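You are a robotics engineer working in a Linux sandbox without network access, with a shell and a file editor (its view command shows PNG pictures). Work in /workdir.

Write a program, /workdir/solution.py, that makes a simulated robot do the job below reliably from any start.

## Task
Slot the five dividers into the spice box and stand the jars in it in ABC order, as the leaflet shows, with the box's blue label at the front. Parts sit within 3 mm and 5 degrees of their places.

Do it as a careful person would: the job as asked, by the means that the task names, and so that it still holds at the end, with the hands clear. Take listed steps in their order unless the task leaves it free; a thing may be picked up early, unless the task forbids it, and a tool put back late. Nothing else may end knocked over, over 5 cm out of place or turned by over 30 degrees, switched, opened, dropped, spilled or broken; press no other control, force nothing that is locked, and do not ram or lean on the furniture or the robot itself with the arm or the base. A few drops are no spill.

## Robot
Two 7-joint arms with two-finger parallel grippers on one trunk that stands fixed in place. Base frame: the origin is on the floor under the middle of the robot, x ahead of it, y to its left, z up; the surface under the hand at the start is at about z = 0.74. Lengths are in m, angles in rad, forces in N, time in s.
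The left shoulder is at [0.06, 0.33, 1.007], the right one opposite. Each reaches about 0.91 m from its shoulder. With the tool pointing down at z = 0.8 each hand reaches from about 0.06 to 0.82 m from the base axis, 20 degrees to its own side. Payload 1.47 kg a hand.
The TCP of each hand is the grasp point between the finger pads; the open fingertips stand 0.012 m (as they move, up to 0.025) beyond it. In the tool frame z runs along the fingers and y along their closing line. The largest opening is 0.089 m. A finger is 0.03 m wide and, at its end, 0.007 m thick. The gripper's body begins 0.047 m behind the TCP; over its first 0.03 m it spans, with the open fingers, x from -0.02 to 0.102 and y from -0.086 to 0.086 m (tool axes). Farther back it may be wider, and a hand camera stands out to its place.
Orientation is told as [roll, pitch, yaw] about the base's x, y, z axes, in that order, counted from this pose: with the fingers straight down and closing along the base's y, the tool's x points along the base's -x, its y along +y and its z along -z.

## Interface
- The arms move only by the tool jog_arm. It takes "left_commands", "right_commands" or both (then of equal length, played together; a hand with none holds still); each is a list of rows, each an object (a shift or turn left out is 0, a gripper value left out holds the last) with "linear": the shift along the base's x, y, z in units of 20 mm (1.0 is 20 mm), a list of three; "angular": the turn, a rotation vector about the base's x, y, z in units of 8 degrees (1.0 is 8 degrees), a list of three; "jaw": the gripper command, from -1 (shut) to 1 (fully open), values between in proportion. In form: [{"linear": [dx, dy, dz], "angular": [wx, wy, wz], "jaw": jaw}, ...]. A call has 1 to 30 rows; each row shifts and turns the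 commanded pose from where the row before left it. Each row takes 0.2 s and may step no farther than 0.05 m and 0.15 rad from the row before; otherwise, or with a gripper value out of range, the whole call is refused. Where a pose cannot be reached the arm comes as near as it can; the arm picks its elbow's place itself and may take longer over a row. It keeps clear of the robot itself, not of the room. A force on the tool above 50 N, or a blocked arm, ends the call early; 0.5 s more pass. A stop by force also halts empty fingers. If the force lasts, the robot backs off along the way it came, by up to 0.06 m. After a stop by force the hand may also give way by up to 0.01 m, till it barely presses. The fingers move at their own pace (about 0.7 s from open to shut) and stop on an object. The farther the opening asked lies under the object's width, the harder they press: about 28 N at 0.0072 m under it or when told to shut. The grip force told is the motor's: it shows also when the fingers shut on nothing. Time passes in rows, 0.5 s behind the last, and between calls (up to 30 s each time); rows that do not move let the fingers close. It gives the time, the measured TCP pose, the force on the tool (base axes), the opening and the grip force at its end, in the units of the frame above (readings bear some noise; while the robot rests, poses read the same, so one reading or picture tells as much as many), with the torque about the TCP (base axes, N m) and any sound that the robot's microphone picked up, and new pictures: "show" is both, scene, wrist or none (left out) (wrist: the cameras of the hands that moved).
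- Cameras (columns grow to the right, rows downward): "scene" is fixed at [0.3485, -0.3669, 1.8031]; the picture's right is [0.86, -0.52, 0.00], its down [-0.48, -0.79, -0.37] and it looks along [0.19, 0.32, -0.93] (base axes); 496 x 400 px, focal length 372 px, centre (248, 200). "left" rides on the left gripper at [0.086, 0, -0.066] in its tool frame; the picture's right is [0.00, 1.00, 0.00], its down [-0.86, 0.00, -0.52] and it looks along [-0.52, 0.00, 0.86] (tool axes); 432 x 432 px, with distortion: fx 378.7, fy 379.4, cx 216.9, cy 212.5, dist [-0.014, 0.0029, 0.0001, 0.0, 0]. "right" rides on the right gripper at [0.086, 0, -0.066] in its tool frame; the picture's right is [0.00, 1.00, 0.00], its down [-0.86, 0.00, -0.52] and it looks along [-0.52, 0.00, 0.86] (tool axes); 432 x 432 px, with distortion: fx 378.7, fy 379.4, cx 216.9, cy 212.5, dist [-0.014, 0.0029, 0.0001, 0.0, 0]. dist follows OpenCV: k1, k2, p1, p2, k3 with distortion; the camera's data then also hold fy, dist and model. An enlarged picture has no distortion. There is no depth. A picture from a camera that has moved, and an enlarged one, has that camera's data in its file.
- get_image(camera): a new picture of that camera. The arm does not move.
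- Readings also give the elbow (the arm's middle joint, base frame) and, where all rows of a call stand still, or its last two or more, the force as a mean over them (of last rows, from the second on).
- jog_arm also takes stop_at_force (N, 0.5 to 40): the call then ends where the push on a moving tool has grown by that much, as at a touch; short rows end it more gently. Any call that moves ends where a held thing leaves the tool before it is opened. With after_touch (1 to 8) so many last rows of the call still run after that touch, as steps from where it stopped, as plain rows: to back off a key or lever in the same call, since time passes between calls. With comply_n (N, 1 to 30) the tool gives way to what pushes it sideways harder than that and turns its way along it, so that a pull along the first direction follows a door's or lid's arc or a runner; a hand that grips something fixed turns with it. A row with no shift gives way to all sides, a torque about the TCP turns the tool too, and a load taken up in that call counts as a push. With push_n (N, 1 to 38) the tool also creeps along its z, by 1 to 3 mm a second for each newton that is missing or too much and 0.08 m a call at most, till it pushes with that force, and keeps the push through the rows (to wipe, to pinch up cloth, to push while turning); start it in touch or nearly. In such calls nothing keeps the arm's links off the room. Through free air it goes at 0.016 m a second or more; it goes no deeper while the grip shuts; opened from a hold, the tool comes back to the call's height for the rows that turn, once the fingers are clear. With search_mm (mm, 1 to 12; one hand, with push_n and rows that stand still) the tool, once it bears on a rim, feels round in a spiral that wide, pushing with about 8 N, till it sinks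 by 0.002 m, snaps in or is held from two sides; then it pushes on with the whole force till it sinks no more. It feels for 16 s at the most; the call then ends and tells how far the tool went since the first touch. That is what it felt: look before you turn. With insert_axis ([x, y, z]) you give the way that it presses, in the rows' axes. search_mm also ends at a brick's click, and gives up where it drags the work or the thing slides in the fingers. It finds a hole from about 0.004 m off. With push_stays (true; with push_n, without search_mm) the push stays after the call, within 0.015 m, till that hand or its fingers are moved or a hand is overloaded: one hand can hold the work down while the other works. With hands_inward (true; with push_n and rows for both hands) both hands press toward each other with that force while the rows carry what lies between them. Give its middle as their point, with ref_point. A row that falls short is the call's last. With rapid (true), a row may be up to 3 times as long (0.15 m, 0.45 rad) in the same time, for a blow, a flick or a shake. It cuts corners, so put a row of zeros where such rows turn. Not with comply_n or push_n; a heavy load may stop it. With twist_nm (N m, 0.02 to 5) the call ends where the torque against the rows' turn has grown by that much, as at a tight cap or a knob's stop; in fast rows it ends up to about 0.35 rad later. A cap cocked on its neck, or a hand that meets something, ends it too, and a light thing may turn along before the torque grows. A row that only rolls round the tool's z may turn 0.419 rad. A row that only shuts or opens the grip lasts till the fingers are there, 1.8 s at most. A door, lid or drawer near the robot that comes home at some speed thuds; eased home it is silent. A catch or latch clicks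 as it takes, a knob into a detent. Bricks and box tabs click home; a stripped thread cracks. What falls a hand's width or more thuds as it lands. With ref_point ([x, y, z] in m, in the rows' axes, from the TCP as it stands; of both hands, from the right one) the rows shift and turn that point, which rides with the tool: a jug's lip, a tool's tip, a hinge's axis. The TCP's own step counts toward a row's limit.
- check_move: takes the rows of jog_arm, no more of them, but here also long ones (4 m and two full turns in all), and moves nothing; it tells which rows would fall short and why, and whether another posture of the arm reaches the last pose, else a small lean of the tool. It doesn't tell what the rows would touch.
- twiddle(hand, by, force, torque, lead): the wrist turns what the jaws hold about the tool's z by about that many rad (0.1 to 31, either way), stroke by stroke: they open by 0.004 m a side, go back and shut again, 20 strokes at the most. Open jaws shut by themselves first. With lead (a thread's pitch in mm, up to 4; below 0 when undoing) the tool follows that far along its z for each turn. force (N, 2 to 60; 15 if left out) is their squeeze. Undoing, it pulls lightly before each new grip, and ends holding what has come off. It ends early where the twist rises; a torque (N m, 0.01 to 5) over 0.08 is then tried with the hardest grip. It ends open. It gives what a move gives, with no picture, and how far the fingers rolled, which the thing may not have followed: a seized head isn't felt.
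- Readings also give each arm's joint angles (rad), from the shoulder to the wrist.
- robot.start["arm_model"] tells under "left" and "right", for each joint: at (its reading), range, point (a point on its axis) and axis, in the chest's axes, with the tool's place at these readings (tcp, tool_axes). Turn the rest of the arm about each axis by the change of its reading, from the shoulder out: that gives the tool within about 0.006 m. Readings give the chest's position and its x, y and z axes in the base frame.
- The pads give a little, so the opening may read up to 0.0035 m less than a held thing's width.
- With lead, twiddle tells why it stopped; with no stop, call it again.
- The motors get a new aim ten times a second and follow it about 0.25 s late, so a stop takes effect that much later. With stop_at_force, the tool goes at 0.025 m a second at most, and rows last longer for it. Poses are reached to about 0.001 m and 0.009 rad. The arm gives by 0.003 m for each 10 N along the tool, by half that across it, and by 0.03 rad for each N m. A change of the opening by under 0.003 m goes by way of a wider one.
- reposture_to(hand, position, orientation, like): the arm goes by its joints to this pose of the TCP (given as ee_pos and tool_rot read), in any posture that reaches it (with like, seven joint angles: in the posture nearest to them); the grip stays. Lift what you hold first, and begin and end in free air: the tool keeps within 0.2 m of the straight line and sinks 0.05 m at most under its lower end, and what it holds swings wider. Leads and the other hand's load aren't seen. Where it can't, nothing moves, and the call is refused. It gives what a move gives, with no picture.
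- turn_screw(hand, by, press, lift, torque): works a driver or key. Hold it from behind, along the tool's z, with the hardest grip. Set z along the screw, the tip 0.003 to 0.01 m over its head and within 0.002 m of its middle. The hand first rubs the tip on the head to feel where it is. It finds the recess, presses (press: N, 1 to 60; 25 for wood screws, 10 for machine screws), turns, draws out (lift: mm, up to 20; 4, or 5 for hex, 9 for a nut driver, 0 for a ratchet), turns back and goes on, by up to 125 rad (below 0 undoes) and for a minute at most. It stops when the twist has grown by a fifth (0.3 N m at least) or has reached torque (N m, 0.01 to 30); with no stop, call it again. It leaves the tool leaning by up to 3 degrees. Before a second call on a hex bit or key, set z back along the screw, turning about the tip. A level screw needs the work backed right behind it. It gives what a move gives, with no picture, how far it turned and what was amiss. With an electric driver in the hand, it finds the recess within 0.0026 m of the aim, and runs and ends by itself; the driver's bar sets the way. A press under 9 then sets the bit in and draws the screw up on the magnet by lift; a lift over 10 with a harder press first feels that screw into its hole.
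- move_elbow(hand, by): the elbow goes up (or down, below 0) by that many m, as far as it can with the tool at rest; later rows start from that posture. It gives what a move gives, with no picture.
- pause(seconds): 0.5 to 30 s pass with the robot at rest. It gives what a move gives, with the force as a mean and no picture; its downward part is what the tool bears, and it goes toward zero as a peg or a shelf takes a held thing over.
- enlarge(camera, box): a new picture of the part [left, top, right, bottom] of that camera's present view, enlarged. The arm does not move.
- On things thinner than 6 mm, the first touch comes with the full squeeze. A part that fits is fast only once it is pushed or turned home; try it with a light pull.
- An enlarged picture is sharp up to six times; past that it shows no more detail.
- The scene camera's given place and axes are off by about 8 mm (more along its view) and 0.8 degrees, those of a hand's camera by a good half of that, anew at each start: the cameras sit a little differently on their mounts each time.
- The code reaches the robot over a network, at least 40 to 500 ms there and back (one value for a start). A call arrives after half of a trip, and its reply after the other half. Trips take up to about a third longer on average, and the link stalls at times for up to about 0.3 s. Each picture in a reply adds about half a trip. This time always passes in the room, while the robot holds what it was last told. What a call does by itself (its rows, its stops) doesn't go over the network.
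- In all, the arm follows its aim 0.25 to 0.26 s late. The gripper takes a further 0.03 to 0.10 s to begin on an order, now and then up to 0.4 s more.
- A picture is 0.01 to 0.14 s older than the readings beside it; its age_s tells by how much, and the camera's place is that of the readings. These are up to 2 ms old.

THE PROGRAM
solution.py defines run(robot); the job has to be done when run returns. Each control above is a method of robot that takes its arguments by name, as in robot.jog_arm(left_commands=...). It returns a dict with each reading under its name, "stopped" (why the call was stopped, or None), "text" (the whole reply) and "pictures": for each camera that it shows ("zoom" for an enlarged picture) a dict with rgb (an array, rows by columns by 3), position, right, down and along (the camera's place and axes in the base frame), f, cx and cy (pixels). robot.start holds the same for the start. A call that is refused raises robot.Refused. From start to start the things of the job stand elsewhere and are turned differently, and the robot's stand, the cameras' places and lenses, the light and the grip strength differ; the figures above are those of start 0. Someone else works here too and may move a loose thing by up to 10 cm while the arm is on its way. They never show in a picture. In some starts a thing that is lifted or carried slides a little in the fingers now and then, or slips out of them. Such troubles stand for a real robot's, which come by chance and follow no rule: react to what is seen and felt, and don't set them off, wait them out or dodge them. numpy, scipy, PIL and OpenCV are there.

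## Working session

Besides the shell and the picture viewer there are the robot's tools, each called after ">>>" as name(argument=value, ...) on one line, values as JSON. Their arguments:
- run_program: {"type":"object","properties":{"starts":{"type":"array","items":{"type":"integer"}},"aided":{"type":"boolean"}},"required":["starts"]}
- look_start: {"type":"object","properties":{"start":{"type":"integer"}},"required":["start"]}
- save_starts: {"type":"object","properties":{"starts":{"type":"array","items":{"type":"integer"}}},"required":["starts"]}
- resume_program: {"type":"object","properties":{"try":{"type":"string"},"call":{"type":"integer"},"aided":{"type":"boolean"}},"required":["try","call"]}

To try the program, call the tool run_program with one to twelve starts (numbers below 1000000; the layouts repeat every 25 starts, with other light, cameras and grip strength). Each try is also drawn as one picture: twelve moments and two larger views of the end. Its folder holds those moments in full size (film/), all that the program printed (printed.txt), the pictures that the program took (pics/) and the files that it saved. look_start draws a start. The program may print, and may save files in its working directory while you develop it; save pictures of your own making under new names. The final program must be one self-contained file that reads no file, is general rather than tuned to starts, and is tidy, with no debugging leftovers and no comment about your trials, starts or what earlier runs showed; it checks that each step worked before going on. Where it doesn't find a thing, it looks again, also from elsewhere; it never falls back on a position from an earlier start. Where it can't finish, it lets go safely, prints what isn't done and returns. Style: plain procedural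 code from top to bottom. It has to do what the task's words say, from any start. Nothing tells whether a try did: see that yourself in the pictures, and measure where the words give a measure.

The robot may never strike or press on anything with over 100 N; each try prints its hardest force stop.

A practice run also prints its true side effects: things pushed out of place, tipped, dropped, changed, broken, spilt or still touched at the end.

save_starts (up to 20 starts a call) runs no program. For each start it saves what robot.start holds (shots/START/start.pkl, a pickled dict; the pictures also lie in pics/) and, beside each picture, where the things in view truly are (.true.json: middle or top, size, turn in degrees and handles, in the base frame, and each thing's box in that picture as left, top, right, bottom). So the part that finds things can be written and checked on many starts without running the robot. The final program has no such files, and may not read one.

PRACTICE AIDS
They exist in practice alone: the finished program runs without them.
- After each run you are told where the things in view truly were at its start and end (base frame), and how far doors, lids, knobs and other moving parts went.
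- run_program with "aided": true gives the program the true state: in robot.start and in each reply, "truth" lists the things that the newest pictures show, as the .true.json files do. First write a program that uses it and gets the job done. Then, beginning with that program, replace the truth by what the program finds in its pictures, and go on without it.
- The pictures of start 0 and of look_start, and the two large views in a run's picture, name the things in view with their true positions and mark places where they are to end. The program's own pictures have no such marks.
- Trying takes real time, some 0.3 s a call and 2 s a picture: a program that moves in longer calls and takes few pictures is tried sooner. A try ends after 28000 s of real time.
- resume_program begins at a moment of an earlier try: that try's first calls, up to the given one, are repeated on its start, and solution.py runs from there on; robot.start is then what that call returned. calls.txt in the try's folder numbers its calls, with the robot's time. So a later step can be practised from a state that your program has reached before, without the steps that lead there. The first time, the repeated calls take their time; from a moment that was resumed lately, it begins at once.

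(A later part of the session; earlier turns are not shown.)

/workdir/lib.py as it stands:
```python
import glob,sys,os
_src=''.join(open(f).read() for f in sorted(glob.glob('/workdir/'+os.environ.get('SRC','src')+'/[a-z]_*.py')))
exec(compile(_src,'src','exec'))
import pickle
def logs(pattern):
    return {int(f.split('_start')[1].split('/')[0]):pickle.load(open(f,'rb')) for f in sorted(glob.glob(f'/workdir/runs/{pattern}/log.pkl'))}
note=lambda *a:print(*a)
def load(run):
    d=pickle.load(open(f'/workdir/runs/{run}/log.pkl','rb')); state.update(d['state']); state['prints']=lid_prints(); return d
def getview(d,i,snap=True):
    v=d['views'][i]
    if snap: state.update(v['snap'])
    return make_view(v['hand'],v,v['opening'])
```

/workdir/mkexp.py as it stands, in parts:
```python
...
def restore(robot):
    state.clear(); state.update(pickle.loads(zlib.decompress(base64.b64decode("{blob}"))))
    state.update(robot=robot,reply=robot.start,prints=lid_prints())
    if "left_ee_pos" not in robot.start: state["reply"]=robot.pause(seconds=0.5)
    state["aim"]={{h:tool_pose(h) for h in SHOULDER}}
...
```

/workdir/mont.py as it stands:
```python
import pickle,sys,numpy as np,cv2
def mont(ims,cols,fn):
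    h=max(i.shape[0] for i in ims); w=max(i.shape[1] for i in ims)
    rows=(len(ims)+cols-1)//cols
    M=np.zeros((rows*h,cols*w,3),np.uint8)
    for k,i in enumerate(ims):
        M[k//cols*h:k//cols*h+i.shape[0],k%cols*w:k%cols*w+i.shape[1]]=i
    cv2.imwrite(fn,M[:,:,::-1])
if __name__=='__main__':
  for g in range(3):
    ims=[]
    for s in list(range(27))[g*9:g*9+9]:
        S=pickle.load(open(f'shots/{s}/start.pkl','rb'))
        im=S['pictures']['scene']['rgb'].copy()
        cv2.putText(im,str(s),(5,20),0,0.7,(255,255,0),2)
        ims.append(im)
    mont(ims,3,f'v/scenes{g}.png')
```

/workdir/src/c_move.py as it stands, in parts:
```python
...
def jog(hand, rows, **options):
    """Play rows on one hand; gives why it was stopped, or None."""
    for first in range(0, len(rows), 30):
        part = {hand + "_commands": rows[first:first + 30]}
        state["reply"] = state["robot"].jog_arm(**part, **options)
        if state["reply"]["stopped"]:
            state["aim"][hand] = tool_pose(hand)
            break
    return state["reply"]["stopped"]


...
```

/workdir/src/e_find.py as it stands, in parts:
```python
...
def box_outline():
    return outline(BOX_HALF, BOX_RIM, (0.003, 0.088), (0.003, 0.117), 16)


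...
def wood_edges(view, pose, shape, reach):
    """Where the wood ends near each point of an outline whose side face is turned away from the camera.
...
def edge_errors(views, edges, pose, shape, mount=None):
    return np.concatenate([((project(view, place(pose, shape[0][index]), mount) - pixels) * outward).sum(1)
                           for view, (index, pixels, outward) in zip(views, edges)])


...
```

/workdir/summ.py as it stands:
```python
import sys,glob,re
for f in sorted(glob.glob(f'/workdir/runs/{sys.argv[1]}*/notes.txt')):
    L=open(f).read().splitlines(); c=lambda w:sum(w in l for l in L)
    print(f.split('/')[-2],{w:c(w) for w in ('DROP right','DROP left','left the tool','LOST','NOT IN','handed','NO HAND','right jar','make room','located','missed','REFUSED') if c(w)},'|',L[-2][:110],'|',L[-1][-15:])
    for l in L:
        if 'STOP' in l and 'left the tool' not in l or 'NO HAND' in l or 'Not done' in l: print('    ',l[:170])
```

View /workdir/runs/035_start508/film.png

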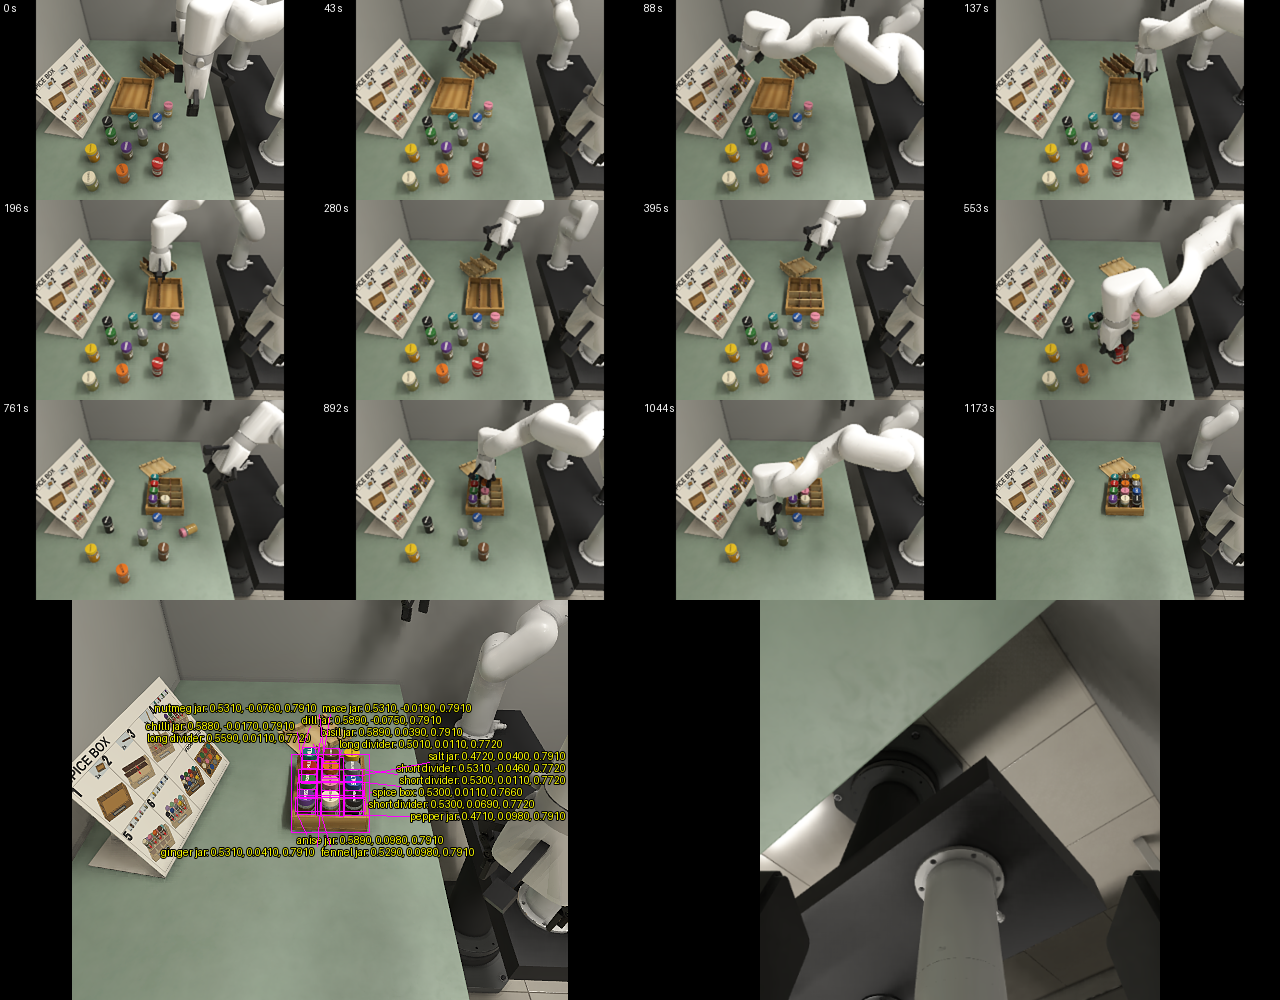

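>>> run_program(starts=[512,513,514,515,516,517,518,519,520,521,522,523], aided=false)

```text
start 512: the program ran to its end; ended at 934 s after 444 calls; force stops 0; side effects: none; picture: runs/036_start512/film.png
truly, at the start (base frame, m): spice box middle [0.726, -0.069, 0.766], turned -96.0 degrees; long divider middle [0.771, -0.347, 0.766], turned -61.0 degrees; long divider middle [0.701, -0.385, 0.766], turned -61.0 degrees; short divider middle [0.666, -0.404, 0.766], turned -61.0 degrees; short divider middle [0.736, -0.366, 0.766], turned -61.0 degrees; short divider middle [0.806, -0.328, 0.766], turned -61.0 degrees; anise jar middle [0.742, 0.277, 0.779], turned -64.0 degrees; basil jar middle [0.859, 0.205, 0.779], turned -103.0 degrees; chilli jar middle [0.558, 0.264, 0.779], turned -95.0 degrees; dill jar middle [0.733, 0.118, 0.779], turned -100.0 degrees; fennel jar middle [0.914, 0.333, 0.779], turned -6.0 degrees; ginger jar middle [0.571, 0.033, 0.779], turned -89.0 degrees; mace jar middle [0.68, 0.394, 0.779], turned -112.0 degrees; nutmeg jar middle [0.624, 0.295, 0.779], turned -89.0 degrees; pepper jar middle [0.884, 0.118, 0.779], turned -87.0 degrees; salt jar middle [0.623, 0.111, 0.779], turned -125.0 degrees
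truly, at the end (base frame, m): spice box middle [0.499, -0.037, 0.766], turned -92.0 degrees; long divider middle [0.47, -0.036, 0.772], turned 88.0 degrees; long divider middle [0.528, -0.038, 0.772], turned 88.0 degrees; short divider middle [0.502, 0.021, 0.772], turned -2.0 degrees; short divider middle [0.5, -0.037, 0.772], turned -2.0 degrees; short divider middle [0.497, -0.094, 0.772], turned 178.0 degrees; anise jar middle [0.56, 0.048, 0.791], turned -91.0 degrees; basil jar middle [0.559, -0.009, 0.791], turned -92.0 degrees; chilli jar middle [0.557, -0.067, 0.791], turned -92.0 degrees; dill jar middle [0.554, -0.126, 0.791], turned -91.0 degrees; fennel jar middle [0.502, 0.051, 0.791], turned -92.0 degrees; ginger jar middle [0.501, -0.008, 0.791], turned -91.0 degrees; mace jar middle [0.498, -0.066, 0.791], turned -92.0 degrees; nutmeg jar middle [0.496, -0.125, 0.791], turned -91.0 degrees; pepper jar middle [0.446, 0.051, 0.791], turned -92.0 degrees; salt jar middle [0.443, -0.007, 0.791], turned -92.0 degrees

start 513: the program ran to its end; ended at 875 s after 390 calls; force stops 0; side effects: none; picture: runs/036_start513/film.png
truly, at the start (base frame, m): spice box middle [0.644, 0.016, 0.766], turned 4.0 degrees; long divider middle [0.642, -0.285, 0.766], turned -121.0 degrees; long divider middle [0.574, -0.243, 0.766], turned -121.0 degrees; short divider middle [0.54, -0.222, 0.766], turned -121.0 degrees; short divider middle [0.608, -0.264, 0.766], turned -121.0 degrees; short divider middle [0.676, -0.306, 0.766], turned -121.0 degrees; anise jar middle [0.633, 0.332, 0.779], turned -94.0 degrees; basil jar middle [0.713, 0.251, 0.779], turned -110.0 degrees; chilli jar middle [0.453, 0.42, 0.779], turned -136.0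 degrees; dill jar middle [0.62, 0.167, 0.779], turned -96.0 degrees; fennel jar middle [0.801, 0.299, 0.779], turned -76.0 degrees; ginger jar middle [0.513, 0.186, 0.779], turned -68.0 degrees; mace jar middle [0.611, 0.448, 0.779], turned -101.0 degrees; nutmeg jar middle [0.547, 0.359, 0.779], turned -120.0 degrees; pepper jar middle [0.722, 0.174, 0.779], turned -91.0 degrees; salt jar middle [0.627, 0.234, 0.779], turned -90.0 degrees
truly, at the end (base frame, m): spice box middle [0.439, -0.035, 0.766], turned -89.0 degrees; long divider middle [0.41, -0.035, 0.772], turned -89.0 degrees; long divider middle [0.468, -0.034, 0.772], turned -89.0 degrees; short divider middle [0.438, 0.023, 0.772], turned -179.0 degrees; short divider middle [0.44, -0.035, 0.772], turned -179.0 degrees; short divider middle [0.44, -0.093, 0.772], turned -179.0 degrees; anise jar middle [0.496, 0.052, 0.791], turned -89.0 degrees; basil jar middle [0.497, -0.006, 0.791], turned -90.0 degrees; chilli jar middle [0.497, -0.064, 0.791], turned -88.0 degrees; dill jar middle [0.499, -0.121, 0.791], turned -89.0 degrees; fennel jar middle [0.437, 0.052, 0.791], turned -89.0 degrees; ginger jar middle [0.439, -0.006, 0.791], turned -89.0 degrees; mace jar middle [0.44, -0.064, 0.791], turned -89.0 degrees; nutmeg jar middle [0.44, -0.122, 0.791], turned -89.0 degrees; pepper jar middle [0.382, 0.052, 0.791], turned -90.0 degrees; salt jar middle [0.381, -0.005, 0.791], turned -89.0 degrees

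start 514: the program ran to its end; ended at 1027 s after 525 calls; force stops 0; side effects: none; picture: runs/036_start514/film.png
truly, at the start (base frame, m): spice box middle [0.638, -0.135, 0.766], turned -96.0 degrees; long divider middle [0.685, -0.45, 0.766], turned -105.0 degrees; long divider middle [0.608, -0.429, 0.766], turned -105.0 degrees; short divider middle [0.569, -0.418, 0.766], turned -105.0 degrees; short divider middle [0.647, -0.439, 0.766], turned -105.0 degrees; short divider middle [0.724, -0.46, 0.766], turned -105.0 degrees; anise jar middle [0.695, 0.227, 0.779], turned -91.0 degrees; basil jar middle [0.838, 0.1, 0.779], turned -84.0 degrees; chilli jar middle [0.502, 0.324, 0.779], turned -117.0 degrees; dill jar middle [0.701, 0.064, 0.779], turned 78.0 degrees; fennel jar middle [0.825, 0.312, 0.779], turned -45.0 degrees; ginger jar middle [0.503, 0.067, 0.779], turned 112.0 degrees; mace jar middle [0.743, 0.349, 0.779], turned -89.0 degrees; nutmeg jar middle [0.605, 0.24, 0.779], turned -107.0 degrees; pepper jar middle [0.77, 0.064, 0.779], turned 15.0 degrees; salt jar middle [0.586, 0.078, 0.779], turned -109.0 degrees
truly, at the end (base frame, m): spice box middle [0.438, -0.095, 0.766], turned -90.0 degrees; long divider middle [0.409, -0.095, 0.772], turned -90.0 degrees; long divider middle [0.467, -0.096, 0.772], turned -91.0 degrees; short divider middle [0.438, -0.037, 0.772], turned 180.0 degrees; short divider middle [0.438, -0.095, 0.772], turned 180.0 degrees; short divider middle [0.437, -0.154, 0.772], turned 180.0 degrees; anise jar middle [0.497, -0.009, 0.791], turned -90.0 degrees; basil jar middle [0.496, -0.065, 0.791], turned -91.0 degrees; chilli jar middle [0.495, -0.124, 0.791], turned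 -90.0 degrees; dill jar middle [0.497, -0.182, 0.791], turned -89.0 degrees; fennel jar middle [0.438, -0.008, 0.791], turned -90.0 degrees; ginger jar middle [0.44, -0.066, 0.791], turned -91.0 degrees; mace jar middle [0.439, -0.123, 0.791], turned -89.0 degrees; nutmeg jar middle [0.438, -0.183, 0.791], turned -90.0 degrees; pepper jar middle [0.379, -0.008, 0.791], turned -91.0 degrees; salt jar middle [0.379, -0.064, 0.791], turned -91.0 degrees

start 515: the program ran to its end; ended at 839 s after 385 calls; force stops 0; side effects: none; picture: runs/036_start515/film.png
truly, at the start (base frame, m): spice box middle [0.637, 0.035, 0.766], turned -90.0 degrees; long divider middle [0.606, -0.283, 0.766], turned -119.0 degrees; long divider middle [0.536, -0.244, 0.766], turned -119.0 degrees; short divider middle [0.501, -0.224, 0.766], turned -119.0 degrees; short divider middle [0.571, -0.263, 0.766], turned -119.0 degrees; short divider middle [0.641, -0.302, 0.766], turned -119.0 degrees; anise jar middle [0.646, 0.389, 0.779], turned -179.0 degrees; basil jar middle [0.747, 0.309, 0.779], turned -111.0 degrees; chilli jar middle [0.525, 0.476, 0.779], turned -127.0 degrees; dill jar middle [0.616, 0.213, 0.779], turned -109.0 degrees; fennel jar middle [0.828, 0.372, 0.779], turned -50.0 degrees; ginger jar middle [0.462, 0.224, 0.779], turned 9.0 degrees; mace jar middle [0.602, 0.505, 0.779], turned -75.0 degrees; nutmeg jar middle [0.455, 0.362, 0.779], turned -139.0 degrees; pepper jar middle [0.722, 0.231, 0.779], turned -102.0 degrees; salt jar middle [0.632, 0.309, 0.779], turned -137.0 degrees
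truly, at the end (base frame, m): spice box middle [0.527, 0.01, 0.766], turned -90.0 degrees; long divider middle [0.498, 0.01, 0.772], turned -90.0 degrees; long divider middle [0.556, 0.01, 0.772], turned -90.0 degrees; short divider middle [0.527, 0.068, 0.772], turned -180.0 degrees; short divider middle [0.527, 0.01, 0.772], turned -180.0 degrees; short divider middle [0.527, -0.048, 0.772], turned -180.0 degrees; anise jar middle [0.585, 0.098, 0.791], turned -90.0 degrees; basil jar middle [0.585, 0.039, 0.791], turned -90.0 degrees; chilli jar middle [0.585, -0.019, 0.791], turned -90.0 degrees; dill jar middle [0.585, -0.077, 0.791], turned -90.0 degrees; fennel jar middle [0.528, 0.096, 0.791], turned -91.0 degrees; ginger jar middle [0.526, 0.038, 0.791], turned -89.0 degrees; mace jar middle [0.528, -0.021, 0.791], turned -89.0 degrees; nutmeg jar middle [0.527, -0.078, 0.791], turned -90.0 degrees; pepper jar middle [0.469, 0.097, 0.791], turned -90.0 degrees; salt jar middle [0.469, 0.038, 0.791], turned -90.0 degrees

start 516: the program ran to its end; ended at 1177 s after 535 calls; force stops 0; side effects: none; picture: runs/036_start516/film.png
truly, at the start (base frame, m): spice box middle [0.617, -0.132, 0.766], turned -86.0 degrees; long divider middle [0.719, -0.386, 0.766], turned -54.0 degrees; long divider middle [0.655, -0.433, 0.766], turned -54.0 degrees; short divider middle [0.622, -0.457, 0.766], turned -54.0 degrees; short divider middle [0.687, -0.409, 0.766], turned -54.0 degrees; short divider middle [0.751, -0.362, 0.766], turned -54.0 degrees; anise jar middle [0.688, 0.232, 0.779], turned -97.0 degrees; basil jar middle [0.756, 0.142, 0.779], turned -83.0 degrees; chilli jar middle [0.525, 0.204, 0.779], turned -129.0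 degrees; dill jar middle [0.695, 0.078, 0.779], turned -99.0 degrees; fennel jar middle [0.786, 0.339, 0.779], turned 143.0 degrees; ginger jar middle [0.583, 0.04, 0.779], turned -98.0 degrees; mace jar middle [0.64, 0.343, 0.779], turned -103.0 degrees; nutmeg jar middle [0.62, 0.255, 0.779], turned -120.0 degrees; pepper jar middle [0.762, 0.0, 0.779], turned -100.0 degrees; salt jar middle [0.676, 0.163, 0.779], turned -111.0 degrees
truly, at the end (base frame, m): spice box middle [0.411, -0.125, 0.766], turned -89.0 degrees; long divider middle [0.381, -0.126, 0.772], turned 91.0 degrees; long divider middle [0.439, -0.125, 0.772], turned 91.0 degrees; short divider middle [0.41, -0.067, 0.772], turned 1.0 degrees; short divider middle [0.41, -0.126, 0.772], turned 1.0 degrees; short divider middle [0.41, -0.184, 0.772], turned -179.0 degrees; anise jar middle [0.467, -0.038, 0.791], turned -89.0 degrees; basil jar middle [0.468, -0.096, 0.791], turned -90.0 degrees; chilli jar middle [0.469, -0.154, 0.791], turned -89.0 degrees; dill jar middle [0.47, -0.213, 0.791], turned -88.0 degrees; fennel jar middle [0.408, -0.04, 0.791], turned -89.0 degrees; ginger jar middle [0.41, -0.097, 0.791], turned -90.0 degrees; mace jar middle [0.412, -0.155, 0.791], turned -89.0 degrees; nutmeg jar middle [0.412, -0.214, 0.791], turned -89.0 degrees; pepper jar middle [0.352, -0.04, 0.791], turned -89.0 degrees; salt jar middle [0.352, -0.099, 0.791], turned -90.0 degrees

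start 517: the program ran to its end; ended at 1041 s after 483 calls; force stops 0; side effects: none; picture: runs/036_start517/film.png
truly, at the start (base frame, m): spice box middle [0.598, 0.01, 0.766], turned -176.0 degrees; long divider middle [0.603, -0.233, 0.766], turned -52.0 degrees; long divider middle [0.54, -0.282, 0.766], turned -52.0 degrees; short divider middle [0.508, -0.307, 0.766], turned -52.0 degrees; short divider middle [0.571, -0.258, 0.766], turned -52.0 degrees; short divider middle [0.635, -0.209, 0.766], turned -52.0 degrees; anise jar middle [0.628, 0.391, 0.779], turned -99.0 degrees; basil jar middle [0.71, 0.29, 0.779], turned -94.0 degrees; chilli jar middle [0.472, 0.482, 0.779], turned -166.0 degrees; dill jar middle [0.625, 0.158, 0.779], turned -113.0 degrees; fennel jar middle [0.774, 0.375, 0.779], turned 90.0 degrees; ginger jar middle [0.543, 0.16, 0.779], turned -95.0 degrees; mace jar middle [0.602, 0.492, 0.779], turned -68.0 degrees; nutmeg jar middle [0.532, 0.389, 0.779], turned -110.0 degrees; pepper jar middle [0.647, 0.238, 0.779], turned -100.0 degrees; salt jar middle [0.63, 0.317, 0.779], turned -116.0 degrees
truly, at the end (base frame, m): spice box middle [0.485, 0.026, 0.766], turned -91.0 degrees; long divider middle [0.456, 0.026, 0.772], turned 89.0 degrees; long divider middle [0.514, 0.025, 0.772], turned 89.0 degrees; short divider middle [0.485, 0.084, 0.772], turned -1.0 degrees; short divider middle [0.485, 0.026, 0.772], turned -1.0 degrees; short divider middle [0.484, -0.033, 0.772], turned -1.0 degrees; anise jar middle [0.546, 0.112, 0.791], turned -90.0 degrees; basil jar middle [0.543, 0.053, 0.791], turned -91.0 degrees; chilli jar middle [0.543, -0.003, 0.791], turned -90.0 degrees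; dill jar middle [0.542, -0.064, 0.791], turned -90.0 degrees; fennel jar middle [0.486, 0.112, 0.791], turned -91.0 degrees; ginger jar middle [0.487, 0.054, 0.791], turned -91.0 degrees; mace jar middle [0.486, -0.004, 0.791], turned -90.0 degrees; nutmeg jar middle [0.485, -0.061, 0.791], turned -91.0 degrees; pepper jar middle [0.43, 0.114, 0.791], turned -91.0 degrees; salt jar middle [0.429, 0.055, 0.791], turned -91.0 degrees

start 518: the program ran to its end; ended at 1001 s after 421 calls; force stops 0; side effects: none; picture: runs/036_start518/film.png
truly, at the start (base frame, m): spice box middle [0.565, -0.071, 0.766], turned -98.0 degrees; long divider middle [0.656, -0.377, 0.766], turned -56.0 degrees; long divider middle [0.589, -0.422, 0.766], turned -56.0 degrees; short divider middle [0.556, -0.444, 0.766], turned -56.0 degrees; short divider middle [0.623, -0.399, 0.766], turned -56.0 degrees; short divider middle [0.689, -0.354, 0.766], turned -56.0 degrees; anise jar middle [0.635, 0.277, 0.779], turned -92.0 degrees; basil jar middle [0.803, 0.204, 0.779], turned -76.0 degrees; chilli jar middle [0.437, 0.299, 0.779], turned -78.0 degrees; dill jar middle [0.627, 0.132, 0.779], turned -102.0 degrees; fennel jar middle [0.737, 0.373, 0.779], turned -85.0 degrees; ginger jar middle [0.537, 0.127, 0.779], turned -100.0 degrees; mace jar middle [0.588, 0.348, 0.779], turned -85.0 degrees; nutmeg jar middle [0.476, 0.224, 0.779], turned -41.0 degrees; pepper jar middle [0.74, 0.03, 0.779], turned 66.0 degrees; salt jar middle [0.72, 0.149, 0.779], turned -125.0 degrees
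truly, at the end (base frame, m): spice box middle [0.502, -0.04, 0.766], turned -91.0 degrees; long divider middle [0.473, -0.04, 0.772], turned 89.0 degrees; long divider middle [0.531, -0.04, 0.772], turned 89.0 degrees; short divider middle [0.503, 0.018, 0.772], turned -1.0 degrees; short divider middle [0.502, -0.04, 0.772], turned -1.0 degrees; short divider middle [0.502, -0.098, 0.772], turned -1.0 degrees; anise jar middle [0.561, 0.044, 0.791], turned -90.0 degrees; basil jar middle [0.561, -0.012, 0.791], turned -91.0 degrees; chilli jar middle [0.558, -0.07, 0.791], turned -91.0 degrees; dill jar middle [0.559, -0.13, 0.791], turned -90.0 degrees; fennel jar middle [0.504, 0.046, 0.791], turned -91.0 degrees; ginger jar middle [0.502, -0.009, 0.791], turned -90.0 degrees; mace jar middle [0.502, -0.069, 0.791], turned -90.0 degrees; nutmeg jar middle [0.501, -0.128, 0.791], turned -90.0 degrees; pepper jar middle [0.444, 0.048, 0.791], turned -91.0 degrees; salt jar middle [0.443, -0.01, 0.791], turned -91.0 degrees

start 519: the program ran to its end; ended at 1067 s after 495 calls; force stops 0; side effects: none; picture: runs/036_start519/film.png
truly, at the start (base frame, m): spice box middle [0.588, -0.167, 0.766], turned -88.0 degrees; long divider middle [0.553, -0.448, 0.766], turned -60.0 degrees; long divider middle [0.484, -0.488, 0.766], turned -60.0 degrees; short divider middle [0.449, -0.508, 0.766], turned -60.0 degrees; short divider middle [0.518, -0.468, 0.766], turned -60.0 degrees; short divider middle [0.588, -0.428, 0.766], turned -60.0 degrees; anise jar middle [0.63, 0.193, 0.779], turned -108.0 degrees; basil jar middle [0.823, 0.055, 0.779], turned 97.0 degrees; chilli jar middle [0.454, 0.214, 0.779], turned -84.0 degrees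; dill jar middle [0.637, 0.02, 0.779], turned -100.0 degrees; fennel jar middle [0.841, 0.243, 0.779], turned -50.0 degrees; ginger jar middle [0.437, -0.043, 0.779], turned -66.0 degrees; mace jar middle [0.599, 0.308, 0.779], turned -100.0 degrees; nutmeg jar middle [0.438, 0.113, 0.779], turned -109.0 degrees; pepper jar middle [0.742, 0.029, 0.779], turned -125.0 degrees; salt jar middle [0.654, 0.098, 0.779], turned -124.0 degrees
truly, at the end (base frame, m): spice box middle [0.441, -0.096, 0.766], turned -91.0 degrees; long divider middle [0.412, -0.095, 0.772], turned 90.0 degrees; long divider middle [0.47, -0.096, 0.772], turned 90.0 degrees; short divider middle [0.442, -0.037, 0.772], turned -1.0 degrees; short divider middle [0.441, -0.096, 0.772], turned 0.0 degrees; short divider middle [0.441, -0.153, 0.772], turned -1.0 degrees; anise jar middle [0.5, -0.009, 0.791], turned -91.0 degrees; basil jar middle [0.499, -0.068, 0.791], turned -91.0 degrees; chilli jar middle [0.499, -0.126, 0.791], turned -90.0 degrees; dill jar middle [0.5, -0.183, 0.791], turned -90.0 degrees; fennel jar middle [0.444, -0.009, 0.791], turned -90.0 degrees; ginger jar middle [0.441, -0.068, 0.791], turned -90.0 degrees; mace jar middle [0.441, -0.124, 0.791], turned -90.0 degrees; nutmeg jar middle [0.441, -0.184, 0.791], turned -92.0 degrees; pepper jar middle [0.384, -0.007, 0.791], turned -90.0 degrees; salt jar middle [0.384, -0.066, 0.791], turned -91.0 degrees

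start 520: the program ran to its end; ended at 1407 s after 591 calls; force stops 0; side effects: none; picture: runs/036_start520/film.png
truly, at the start (base frame, m): spice box middle [0.582, -0.004, 0.766], turned 178.0 degrees; long divider middle [0.664, -0.272, 0.766], turned -111.0 degrees; long divider middle [0.59, -0.243, 0.766], turned -111.0 degrees; short divider middle [0.553, -0.228, 0.766], turned -111.0 degrees; short divider middle [0.627, -0.257, 0.766], turned -111.0 degrees; short divider middle [0.702, -0.287, 0.766], turned -111.0 degrees; anise jar middle [0.643, 0.389, 0.779], turned -77.0 degrees; basil jar middle [0.799, 0.248, 0.779], turned -101.0 degrees; chilli jar middle [0.44, 0.351, 0.779], turned -127.0 degrees; dill jar middle [0.5, 0.159, 0.779], turned -78.0 degrees; fennel jar middle [0.706, 0.488, 0.779], turned -109.0 degrees; ginger jar middle [0.557, 0.239, 0.779], turned -86.0 degrees; mace jar middle [0.627, 0.492, 0.779], turned -126.0 degrees; nutmeg jar middle [0.453, 0.28, 0.779], turned -94.0 degrees; pepper jar middle [0.699, 0.179, 0.779], turned -96.0 degrees; salt jar middle [0.691, 0.275, 0.779], turned -105.0 degrees
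truly, at the end (base frame, m): spice box middle [0.43, -0.063, 0.766], turned -92.0 degrees; long divider middle [0.401, -0.063, 0.772], turned -92.0 degrees; long divider middle [0.459, -0.065, 0.772], turned -92.0 degrees; short divider middle [0.432, -0.005, 0.772], turned 178.0 degrees; short divider middle [0.43, -0.063, 0.772], turned 178.0 degrees; short divider middle [0.428, -0.122, 0.772], turned 178.0 degrees; anise jar middle [0.494, 0.023, 0.791], turned -92.0 degrees; basil jar middle [0.491, -0.035, 0.791], turned -92.0 degrees; chilli jar middle [0.488, -0.097, 0.791], turned -92.0 degrees; dill jar middle [0.483, -0.154, 0.791], turned -92.0 degrees; fennel jar middle [0.436, 0.026, 0.791], turned -93.0 degrees; ginger jar middle [0.434, -0.037, 0.791], turned -91.0 degrees; mace jar middle [0.432, -0.092, 0.791], turned -91.0 degrees; nutmeg jar middle [0.428, -0.152, 0.791], turned -92.0 degrees; pepper jar middle [0.377, 0.024, 0.791], turned -92.0 degrees; salt jar middle [0.375, -0.034, 0.791], turned -92.0 degrees
Not done, as some jars do not stay in their places. Dividers left: 0. Jars left: ['anise', 'basil', 'chilli', 'dill', 'fennel', 'ginger', 'mace'].

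start 521: the program ran to its end; ended at 1227 s after 542 calls; force stops 0; side effects: none; picture: runs/036_start521/film.png
truly, at the start (base frame, m): spice box middle [0.64, 0.042, 0.766], turned -91.0 degrees; long divider middle [0.59, -0.212, 0.766], turned -65.0 degrees; long divider middle [0.517, -0.245, 0.766], turned -65.0 degrees; short divider middle [0.481, -0.262, 0.766], turned -65.0 degrees; short divider middle [0.553, -0.228, 0.766], turned -65.0 degrees; short divider middle [0.626, -0.195, 0.766], turned -65.0 degrees; anise jar middle [0.7, 0.386, 0.779], turned -103.0 degrees; basil jar middle [0.763, 0.289, 0.779], turned -91.0 degrees; chilli jar middle [0.609, 0.509, 0.779], turned -105.0 degrees; dill jar middle [0.683, 0.217, 0.779], turned -103.0 degrees; fennel jar middle [0.863, 0.379, 0.779], turned -35.0 degrees; ginger jar middle [0.488, 0.147, 0.779], turned -74.0 degrees; mace jar middle [0.764, 0.46, 0.779], turned -106.0 degrees; nutmeg jar middle [0.61, 0.409, 0.779], turned -109.0 degrees; pepper jar middle [0.753, 0.22, 0.779], turned -117.0 degrees; salt jar middle [0.692, 0.305, 0.779], turned -128.0 degrees
truly, at the end (base frame, m): spice box middle [0.485, 0.052, 0.766], turned -90.0 degrees; long divider middle [0.456, 0.052, 0.772], turned 90.0 degrees; long divider middle [0.514, 0.052, 0.772], turned 90.0 degrees; short divider middle [0.485, 0.11, 0.772], turned -1.0 degrees; short divider middle [0.485, 0.052, 0.772], turned 0.0 degrees; short divider middle [0.484, -0.006, 0.772], turned -1.0 degrees; anise jar middle [0.544, 0.139, 0.791], turned -90.0 degrees; basil jar middle [0.544, 0.082, 0.791], turned -91.0 degrees; chilli jar middle [0.544, 0.022, 0.791], turned -90.0 degrees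; dill jar middle [0.543, -0.036, 0.791], turned -90.0 degrees; fennel jar middle [0.485, 0.139, 0.791], turned -90.0 degrees; ginger jar middle [0.486, 0.083, 0.791], turned -91.0 degrees; mace jar middle [0.484, 0.023, 0.791], turned -90.0 degrees; nutmeg jar middle [0.484, -0.034, 0.791], turned -90.0 degrees; pepper jar middle [0.428, 0.14, 0.791], turned -91.0 degrees; salt jar middle [0.428, 0.082, 0.791], turned -93.0 degrees

start 522: the program ran to its end; ended at 762 s after 370 calls; force stops 0; side effects: none; picture: runs/036_start522/film.png
truly, at the start (base frame, m): spice box middle [0.599, -0.077, 0.766], turned -19.0 degrees; long divider middle [0.659, -0.413, 0.766], turned -115.0 degrees; long divider middle [0.587, -0.379, 0.766], turned -115.0 degrees; short divider middle [0.55, -0.363, 0.766], turned -115.0 degrees; short divider middle [0.623, -0.396, 0.766], turned -115.0 degrees; short divider middle [0.696, -0.43, 0.766], turned -115.0 degrees; anise jar middle [0.634, 0.278, 0.779], turned -97.0 degrees; basil jar middle [0.781, 0.204, 0.779], turned -98.0 degrees; chilli jar middle [0.488, 0.347, 0.779], turned -92.0 degrees; dill jar middle [0.62, 0.11, 0.779], turned -108.0 degrees; fennel jar middle [0.84, 0.328, 0.779], turned -40.0 degrees; ginger jar middle [0.514, 0.131, 0.779], turned -77.0 degrees; mace jar middle [0.634, 0.369, 0.779], turned -55.0 degrees; nutmeg jar middle [0.565, 0.298, 0.779], turned -85.0 degrees; pepper jar middle [0.697, 0.139, 0.779], turned 117.0 degrees; salt jar middle [0.697, 0.215, 0.779], turned -87.0 degrees
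truly, at the end (base frame, m): spice box middle [0.468, -0.067, 0.766], turned -89.0 degrees; long divider middle [0.439, -0.068, 0.772], turned -90.0 degrees; long divider middle [0.497, -0.067, 0.772], turned -90.0 degrees; short divider middle [0.468, -0.01, 0.772], turned -180.0 degrees; short divider middle [0.468, -0.067, 0.772], turned -180.0 degrees; short divider middle [0.468, -0.126, 0.772], turned -179.0 degrees; anise jar middle [0.526, 0.019, 0.791], turned -89.0 degrees; basil jar middle [0.527, -0.038, 0.791], turned -90.0 degrees; chilli jar middle [0.528, -0.096, 0.791], turned -90.0 degrees; dill jar middle [0.526, -0.155, 0.791], turned -89.0 degrees; fennel jar middle [0.469, 0.018, 0.791], turned -88.0 degrees; ginger jar middle [0.468, -0.039, 0.791], turned -89.0 degrees; mace jar middle [0.468, -0.097, 0.791], turned -89.0 degrees; nutmeg jar middle [0.47, -0.156, 0.791], turned -89.0 degrees; pepper jar middle [0.41, 0.018, 0.791], turned -90.0 degrees; salt jar middle [0.411, -0.04, 0.791], turned -89.0 degrees

start 523: the program ran to its end; ended at 954 s after 433 calls; force stops 0; side effects: none; picture: runs/036_start523/film.png
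truly, at the start (base frame, m): spice box middle [0.633, -0.125, 0.766], turned -82.0 degrees; long divider middle [0.583, -0.422, 0.766], turned -97.0 degrees; long divider middle [0.504, -0.412, 0.766], turned -97.0 degrees; short divider middle [0.464, -0.407, 0.766], turned -97.0 degrees; short divider middle [0.543, -0.417, 0.766], turned -97.0 degrees; short divider middle [0.623, -0.428, 0.766], turned -97.0 degrees; anise jar middle [0.645, 0.239, 0.779], turned -99.0 degrees; basil jar middle [0.785, 0.141, 0.779], turned -100.0 degrees; chilli jar middle [0.483, 0.272, 0.779], turned -140.0 degrees; dill jar middle [0.617, 0.076, 0.779], turned -93.0 degrees; fennel jar middle [0.726, 0.294, 0.779], turned -86.0 degrees; ginger jar middle [0.512, 0.079, 0.779], turned -109.0 degrees; mace jar middle [0.649, 0.305, 0.779], turned -82.0 degrees; nutmeg jar middle [0.464, 0.181, 0.779], turned -98.0 degrees; pepper jar middle [0.708, 0.088, 0.779], turned -113.0 degrees; salt jar middle [0.617, 0.155, 0.779], turned -104.0 degrees
truly, at the end (base frame, m): spice box middle [0.457, -0.082, 0.766], turned -90.0 degrees; long divider middle [0.428, -0.082, 0.772], turned 90.0 degrees; long divider middle [0.486, -0.081, 0.772], turned 90.0 degrees; short divider middle [0.457, -0.023, 0.772], turned 0.0 degrees; short divider middle [0.458, -0.081, 0.772], turned 0.0 degrees; short divider middle [0.457, -0.139, 0.772], turned 0.0 degrees; anise jar middle [0.515, 0.006, 0.791], turned -89.0 degrees; basil jar middle [0.515, -0.052, 0.791], turned -89.0 degrees; chilli jar middle [0.515, -0.11, 0.791], turned -90.0 degrees; dill jar middle [0.516, -0.167, 0.791], turned -89.0 degrees; fennel jar middle [0.457, 0.005, 0.791], turned -90.0 degrees; ginger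 jar middle [0.456, -0.052, 0.791], turned -90.0 degrees; mace jar middle [0.457, -0.111, 0.791], turned -89.0 degrees; nutmeg jar middle [0.458, -0.168, 0.791], turned -90.0 degrees; pepper jar middle [0.399, 0.005, 0.791], turned -90.0 degrees; salt jar middle [0.4, -0.052, 0.791], turned -90.0 degrees
```

```bash
cd /workdir; python summ.py 036; grep -E "calibrated|\] box |final|stood|STOP" runs/036_start520/notes.txt | cut -c1-140
```

```text
036_start512 {} | [929 c443 v95] final [] 1.8 | ] real time 869
036_start513 {} | [870 c389 v86] final [] 1.5 | ] real time 841
036_start514 {'left the tool': 1, 'LOST': 2, 'located': 1} | [1022 c524 v112] final [] 2.4 | ] real time 994
036_start515 {} | [834 c384 v88] final [] 1.7 | ] real time 804
036_start516 {'left the tool': 1, 'LOST': 1, 'NOT IN': 2, 'handed': 1, 'located': 4} | [1171 c534 v122] final [] 2.5 |  real time 1194
036_start517 {'NOT IN': 1, 'located': 1} | [1036 c482 v100] final [] 2.3 |  real time 1084
036_start518 {} | [995 c420 v91] final [] 2.0 | ] real time 884
036_start519 {} | [1061 c494 v102] final [] 2.0 | ] real time 990
036_start520 {} | [1400 c590 v138] Not done: some jars do not stay in their places |  real time 1360
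     [1400 c590 v138] Not done: some jars do not stay in their places
036_start521 {'left the tool': 1, 'LOST': 1} | [1221 c541 v117] final [] 1.8 |  real time 1162
036_start522 {} | [757 c369 v85] final [] 2.1 | ] real time 679
036_start523 {'left the tool': 1, 'NOT IN': 1, 'located': 2} | [949 c432 v95] final [] 1.7 | ] real time 913
[63 c24 v9] calibrated right 1.0 [ 0.5827 -0.0047 -0.0487] [-0.3 -0.9  2.9  8.7  1.4  4.   1.3]
[94 c33 v13] calibrated left 0.9 [ 0.5827 -0.004  -0.0487] [-1.3  1.8  6.9  2.3  4.  10.3  1.7]
[135 c45 v15] box right [  4.4   1.1 -30.4]
[137 c47 v16] box right [-0.2  0.1  0.2]
[196 c70 v21] box right [ 0.  -0.1 -1. ]
[278 c97 v26] box right [ 0.   0.5 -2.8]
[350 c122 v31] box right [ 1.   0.  -7.7]
[415 c146 v36] box right [ 0.1  0.  -0.3]
[500 c174 v41] box left [ 0.1 -0.4  0.7]
[530 c187 v44] stood anise True [-0.5  1.3] -0.1
[560 c201 v47] stood basil True [-0.7  0.5] 0.1
[591 c215 v50] stood basil True [0.  1.4] 0.7
[625 c231 v53] stood chilli True [-0.7  1.1] -0.6
[654 c245 v56] stood dill True [0.2 1.3] 0.1
[687 c258 v59] stood fennel True [-0.2 -0.1] 0.0
[714 c270 v62] stood ginger True [-0.   1.4] 0.9
[755 c288 v67] stood mace True [0.5 0.2] 0.6
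[788 c303 v70] stood nutmeg True [-0.1  0.5] 0.8
[817 c316 v73] stood pepper True [-1.3  1.7] -0.5
[841 c328 v76] stood pepper True [-0.  -0.3] 0.5
[871 c341 v79] stood salt True [-0.3  0.7] 0.5
[900 c353 v82] stood thyme True [-0.6  1.4] 1.2
[929 c366 v85] stood turmeric True [-0.5  0.1] -0.8
[963 c382 v88] stood turmeric True [-1.8 -0.7] 1.2
[969 c384 v89] box left [-0.2  0.1  0.6]
[1001 c398 v92] stood turmeric True [0.8 1.4] -1.3
[1010 c401 v93] box left [ 0.1 -0.  -0.2]
[1010 c401 v93] final ['anise', 'basil', 'chilli', 'dill', 'fennel', 'ginger', 'nutmeg'] 5.0
[1036 c414 v96] stood anise True [-1.3  1.1] 0.1
[1060 c426 v99] stood chilli True [-0.4  1.2] 0.2
[1085 c438 v102] stood fennel True [ 0.1 -1.4] 0.4
[1126 c457 v105] stood nutmeg True [1.3 0.9] -0.9
[1131 c459 v106] box left [-0.1  0.  -0.2]
[1131 c459 v106] final ['anise', 'basil', 'chilli', 'dill', 'fennel', 'ginger', 'nutmeg'] 4.5
[1159 c473 v109] stood anise True [0.3 0.1] 0.4
[1183 c485 v112] stood chilli True [-0.4  0.4] 0.2
[1207 c497 v115] stood fennel True [-0.2 -0.1] 0.4
[1231 c509 v118] stood nutmeg True [ 0.2 -0.1] 0.8
[1235 c511 v119] box left [0.1 0.5 0.2]
[1235 c511 v119] final ['anise', 'basil', 'chilli', 'dill', 'fennel', 'ginger', 'nutmeg'] 4.6
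[1262 c523 v122] stood anise True [-1.  -0.5] -0.1
[1285 c535 v125] stood basil True [-0.5 -0.3] 0.1
[1311 c547 v128] stood chilli True [-0.3  0.5] 0.2
[1341 c562 v131] stood dill True [0.8 0.5] 0.2
[1371 c576 v134] stood fennel True [-0.5  0.2] -1.2
[1397 c588 v137] stood nutmeg True [-0.7  0.4] -0.1
[1400 c590 v138] box left [-0.  -0.9 -2.8]
[1400 c590 v138] final ['anise', 'basil', 'chilli', 'dill', 'fennel', 'ginger', 'mace'] 4.8
```

```bash
cd /workdir; cat dv.py; grep -h "calibrated left" runs/03[56]*/notes.txt | cut -c1-120; python dv.py runs/036_start520 4 0.75 0 1 2 10 11 12 13 137
```

```text
import pickle,sys,cv2,numpy as np
from mont import mont
d=pickle.load(open(sys.argv[1]+'/log.pkl','rb'))
cols=int(sys.argv[2]); sc=float(sys.argv[3])
idx=[int(a) for a in sys.argv[4:]] or range(len(d['views']))
ims=[]
for i in idx:
    v=d['views'][i]; im=cv2.resize(v['rgb'],None,fx=sc,fy=sc,interpolation=cv2.INTER_AREA if sc<1 else cv2.INTER_CUBIC).copy()
    cv2.putText(im,f"{i} {v['tag'][:14]} {v['hand'][0]}",(4,14),0,0.5,(255,255,0),1); ims.append(im)
mont(ims,cols,'v/a.png')
[82 c31 v13] calibrated left 1.0 [ 0.6225 -0.129  -0.4636] [ 1.3 -1.6 -5.4 -3.8 -5.3  3.5  0.5]
[75 c31 v13] calibrated left 1.0 [ 0.6194 -0.1047 -1.5341] [-1.  -1.  -6.4  7.   1.3  0.2  0.5]
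[70 c31 v13] calibrated left 1.0 [ 0.6917 -0.1242 -1.4601] [2.4 1.4 0.9 2.7 0.5 3.6 1.8]
[80 c31 v13] calibrated left 1.0 [ 0.5745 -0.1175 -1.6862] [ 4.7  1.7 -5.4 -3.6  8.1  1.9  1.6]
[68 c31 v13] calibrated left 1.0 [ 0.6916 -0.1152 -1.6702] [ 5.3  1.6  6.8 -1.2  3.6  0.3  0. ]
[80 c33 v13] calibrated left 1.0 [ 0.623  -0.0627 -1.475 ] [ 2.   0.7  5.1 -6.3 -5.7 -2.1  2.1]
[79 c32 v13] calibrated left 1.0 [ 0.6097 -0.1379 -1.6522] [-1.8 -0.7  5.4 -5.8 -2.7 -1.   3.3]
[84 c33 v13] calibrated left 1.0 [ 0.5932 -0.0114 -1.3867] [  5.2   0.7  -3.    1.3   1.4 -10.1   0.9]
[75 c33 v13] calibrated left 1.0 [ 0.6942  0.02   -1.6226] [-3.6  2.9  5.9 -3.4  3.  -4.3  1. ]
[84 c32 v13] calibrated left 1.0 [ 0.6281 -0.1655 -1.3621] [ 3.2 -1.3 -5.4 -5.3  7.7  5.1  1.6]
[83 c33 v13] calibrated left 1.0 [ 0.6525 -0.0737 -1.6459] [ 4.   8.5  3.6  1.3  5.  -7.2 -0.3]
[85 c33 v13] calibrated left 1.0 [ 0.6407 -0.0441 -1.574 ] [-2.3  2.7  3.7  6.9 -2.8  1.9  0.8]
[71 c32 v13] calibrated left 1.0 [ 0.726  -0.0689 -1.68  ] [ 2.6  2.4  0.1 -7.4  7.8 -9.9  1.1]
[89 c35 v13] calibrated left 1.0 [ 0.6431  0.0161 -3.0764] [ 0.8  3.9 -1.   7.9 -4.2  2.9  1.2]
[73 c31 v13] calibrated left 1.0 [ 0.6383 -0.1348 -1.6799] [ 6.3 -0.5  2.2  1.4  0.6 -5.8  0.3]
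[81 c33 v13] calibrated left 1.0 [ 0.6362  0.0345 -1.5763] [ 3.  -2.1  1.7  3.8 -4.6 -0.4  1.1]
[77 c31 v13] calibrated left 1.0 [ 0.6172 -0.1326 -1.4947] [-2.2  4.3  4.5  6.5 -3.4 -9.1  1.6]
[86 c35 v13] calibrated left 1.0 [ 0.5976  0.0104 -3.0779] [  0.3   1.1  -1.6   9.4 -12.5  -7.6   1.7]
[89 c31 v13] calibrated left 1.0 [ 0.5645 -0.071  -1.7051] [-1.7 -0.1  1.1 -4.5  4.5 -1.1  1.7]
[81 c31 v13] calibrated left 1.0 [ 0.5886 -0.1665 -1.5306] [-1.4  6.4 10.1 -2.7 -3.6 -3.2  0.9]
[94 c33 v13] calibrated left 0.9 [ 0.5827 -0.004  -0.0487] [-1.3  1.8  6.9  2.3  4.  10.3  1.7]
[92 c35 v13] calibrated left 1.0 [ 0.6403  0.0414 -1.5861] [ 2.9 -1.4 -2.3 10.6 -2.6 -3.5  0.9]
[74 c31 v13] calibrated left 1.0 [ 0.599  -0.0772 -0.3316] [-0.5 -3.8 -1.2 -1.5  2.6 -9.2  2.6]
[74 c31 v13] calibrated left 1.0 [ 0.6333 -0.1251 -1.4251] [ 6.3  0.4  4.1  2.1 -6.6 -8.7  1.5]
```

View /workdir/v/a.png

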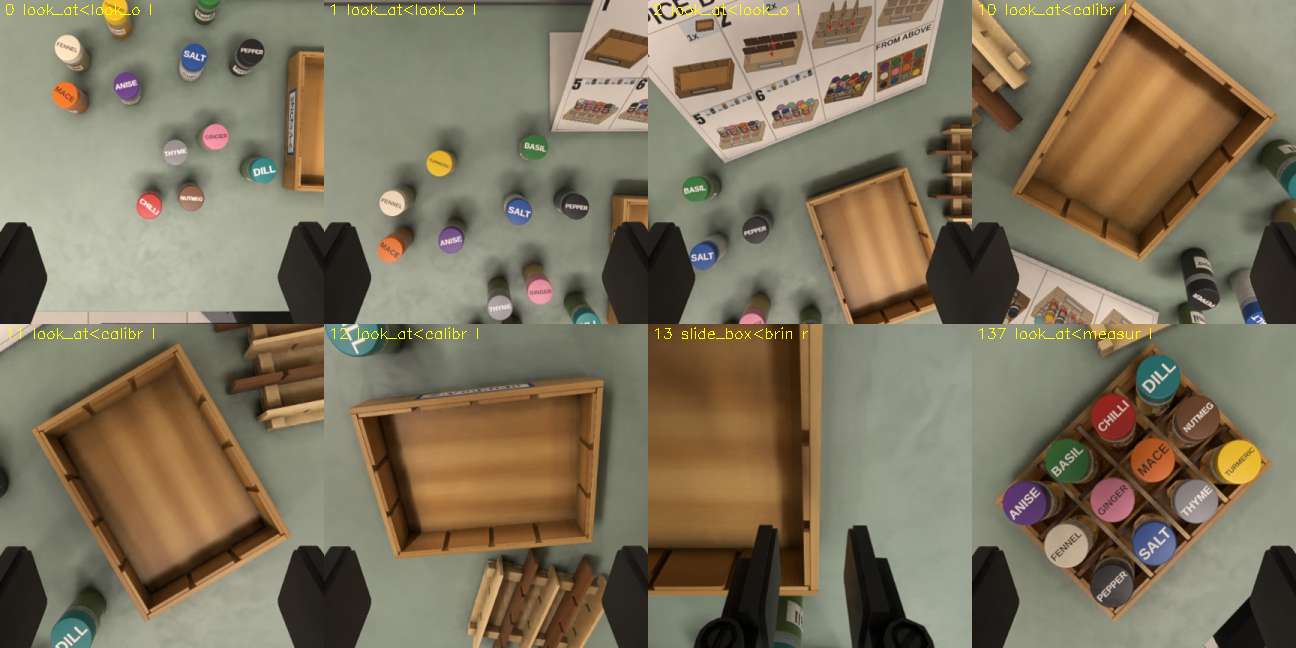

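```bash
cd /workdir; cat > t47.py <<'E'
from lib import *
np.set_printoptions(suppress=True,linewidth=200,precision=2)
d=load('036_start520')
shape=box_outline()
for i in (0,1,2,10,11,12):
    v=getview(d,i,False); pose=np.array([0.5827,-0.004,-0.0487])
    e=wood_edges(v,pose,shape,0.003); r=edge_errors([v],[e],pose,shape)
    n=shape[1][e[0]]
    print(i,d['views'][i].get('age_s'),len(r),[(tuple(k[:2].astype(int)),int((n==k).all(1).sum()),r[(n==k).all(1)].mean().round(2),r[(n==k).all(1)].std().round(2)) for k in np.unique(n,axis=0)],d['views'][i]['q'])
for i,(n,k,o) in enumerate(d['calls'][:34]):
    if i>22: print(i,n,o['time_s'],[(h,len(k[h])) for h in k if 'commands' in h],o.get('left_ee_pos'),o.get('left_tool_rot'),o['stopped'])
E
python t47.py | sed 's/np.int64//g;s/np.float64//g'
```

```text
0 0.095 15 [(((-1), (0)), 8, (-1.98), (0.09)), (((1), (0)), 7, (0.42), (0.07))] [-0.176, -0.569, 0.119, 2.103, 0.11, 1.063, -0.086]
1 0.08 0 [] [-0.133, 0.37, 0.187, 1.114, -0.086, 1.121, 0.04]
2 0.076 45 [(((-1), (0)), 6, (-0.64), (0.05)), (((0), (-1)), 11, (0.23), (0.04)), (((0), (1)), 28, (-0.9), (0.09))] [0.182, 0.473, 0.307, 1.009, -0.183, 1.087, 0.079]
10 0.107 123 [(((-1), (0)), 30, (-0.75), (0.26)), (((0), (-1)), 31, (-0.71), (0.52)), (((0), (1)), 32, (-0.92), (0.13)), (((1), (0)), 30, (-0.45), (0.11))] [0.424, 0.485, 0.284, 1.292, -0.044, 1.41, -1.881]
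11 0.084 122 [(((-1), (0)), 28, (-0.87), (0.09)), (((0), (-1)), 30, (-0.75), (0.07)), (((0), (1)), 32, (-0.52), (0.2)), (((1), (0)), 32, (-0.93), (0.28))] [0.473, 0.017, 0.096, 2.11, 0.002, 0.475, 0.0]
12 0.084 96 [(((-1), (0)), 32, (-1.18), (0.47)), (((0), (-1)), 32, (-0.71), (0.22)), (((1), (0)), 32, (-0.77), (0.12))] [0.583, 0.475, -0.099, 1.288, -0.045, 1.412, 1.932]Traceback (most recent call last):
  File "/workdir/t47.py", line 11, in <module>
    if i>22: print(i,n,o['time_s'],[(h,len(k[h])) for h in k if 'commands' in h],o.get('left_ee_pos'),o.get('left_tool_rot'),o['stopped'])
                       ~^^^^^^^^^^
KeyError: 'time_s'
```

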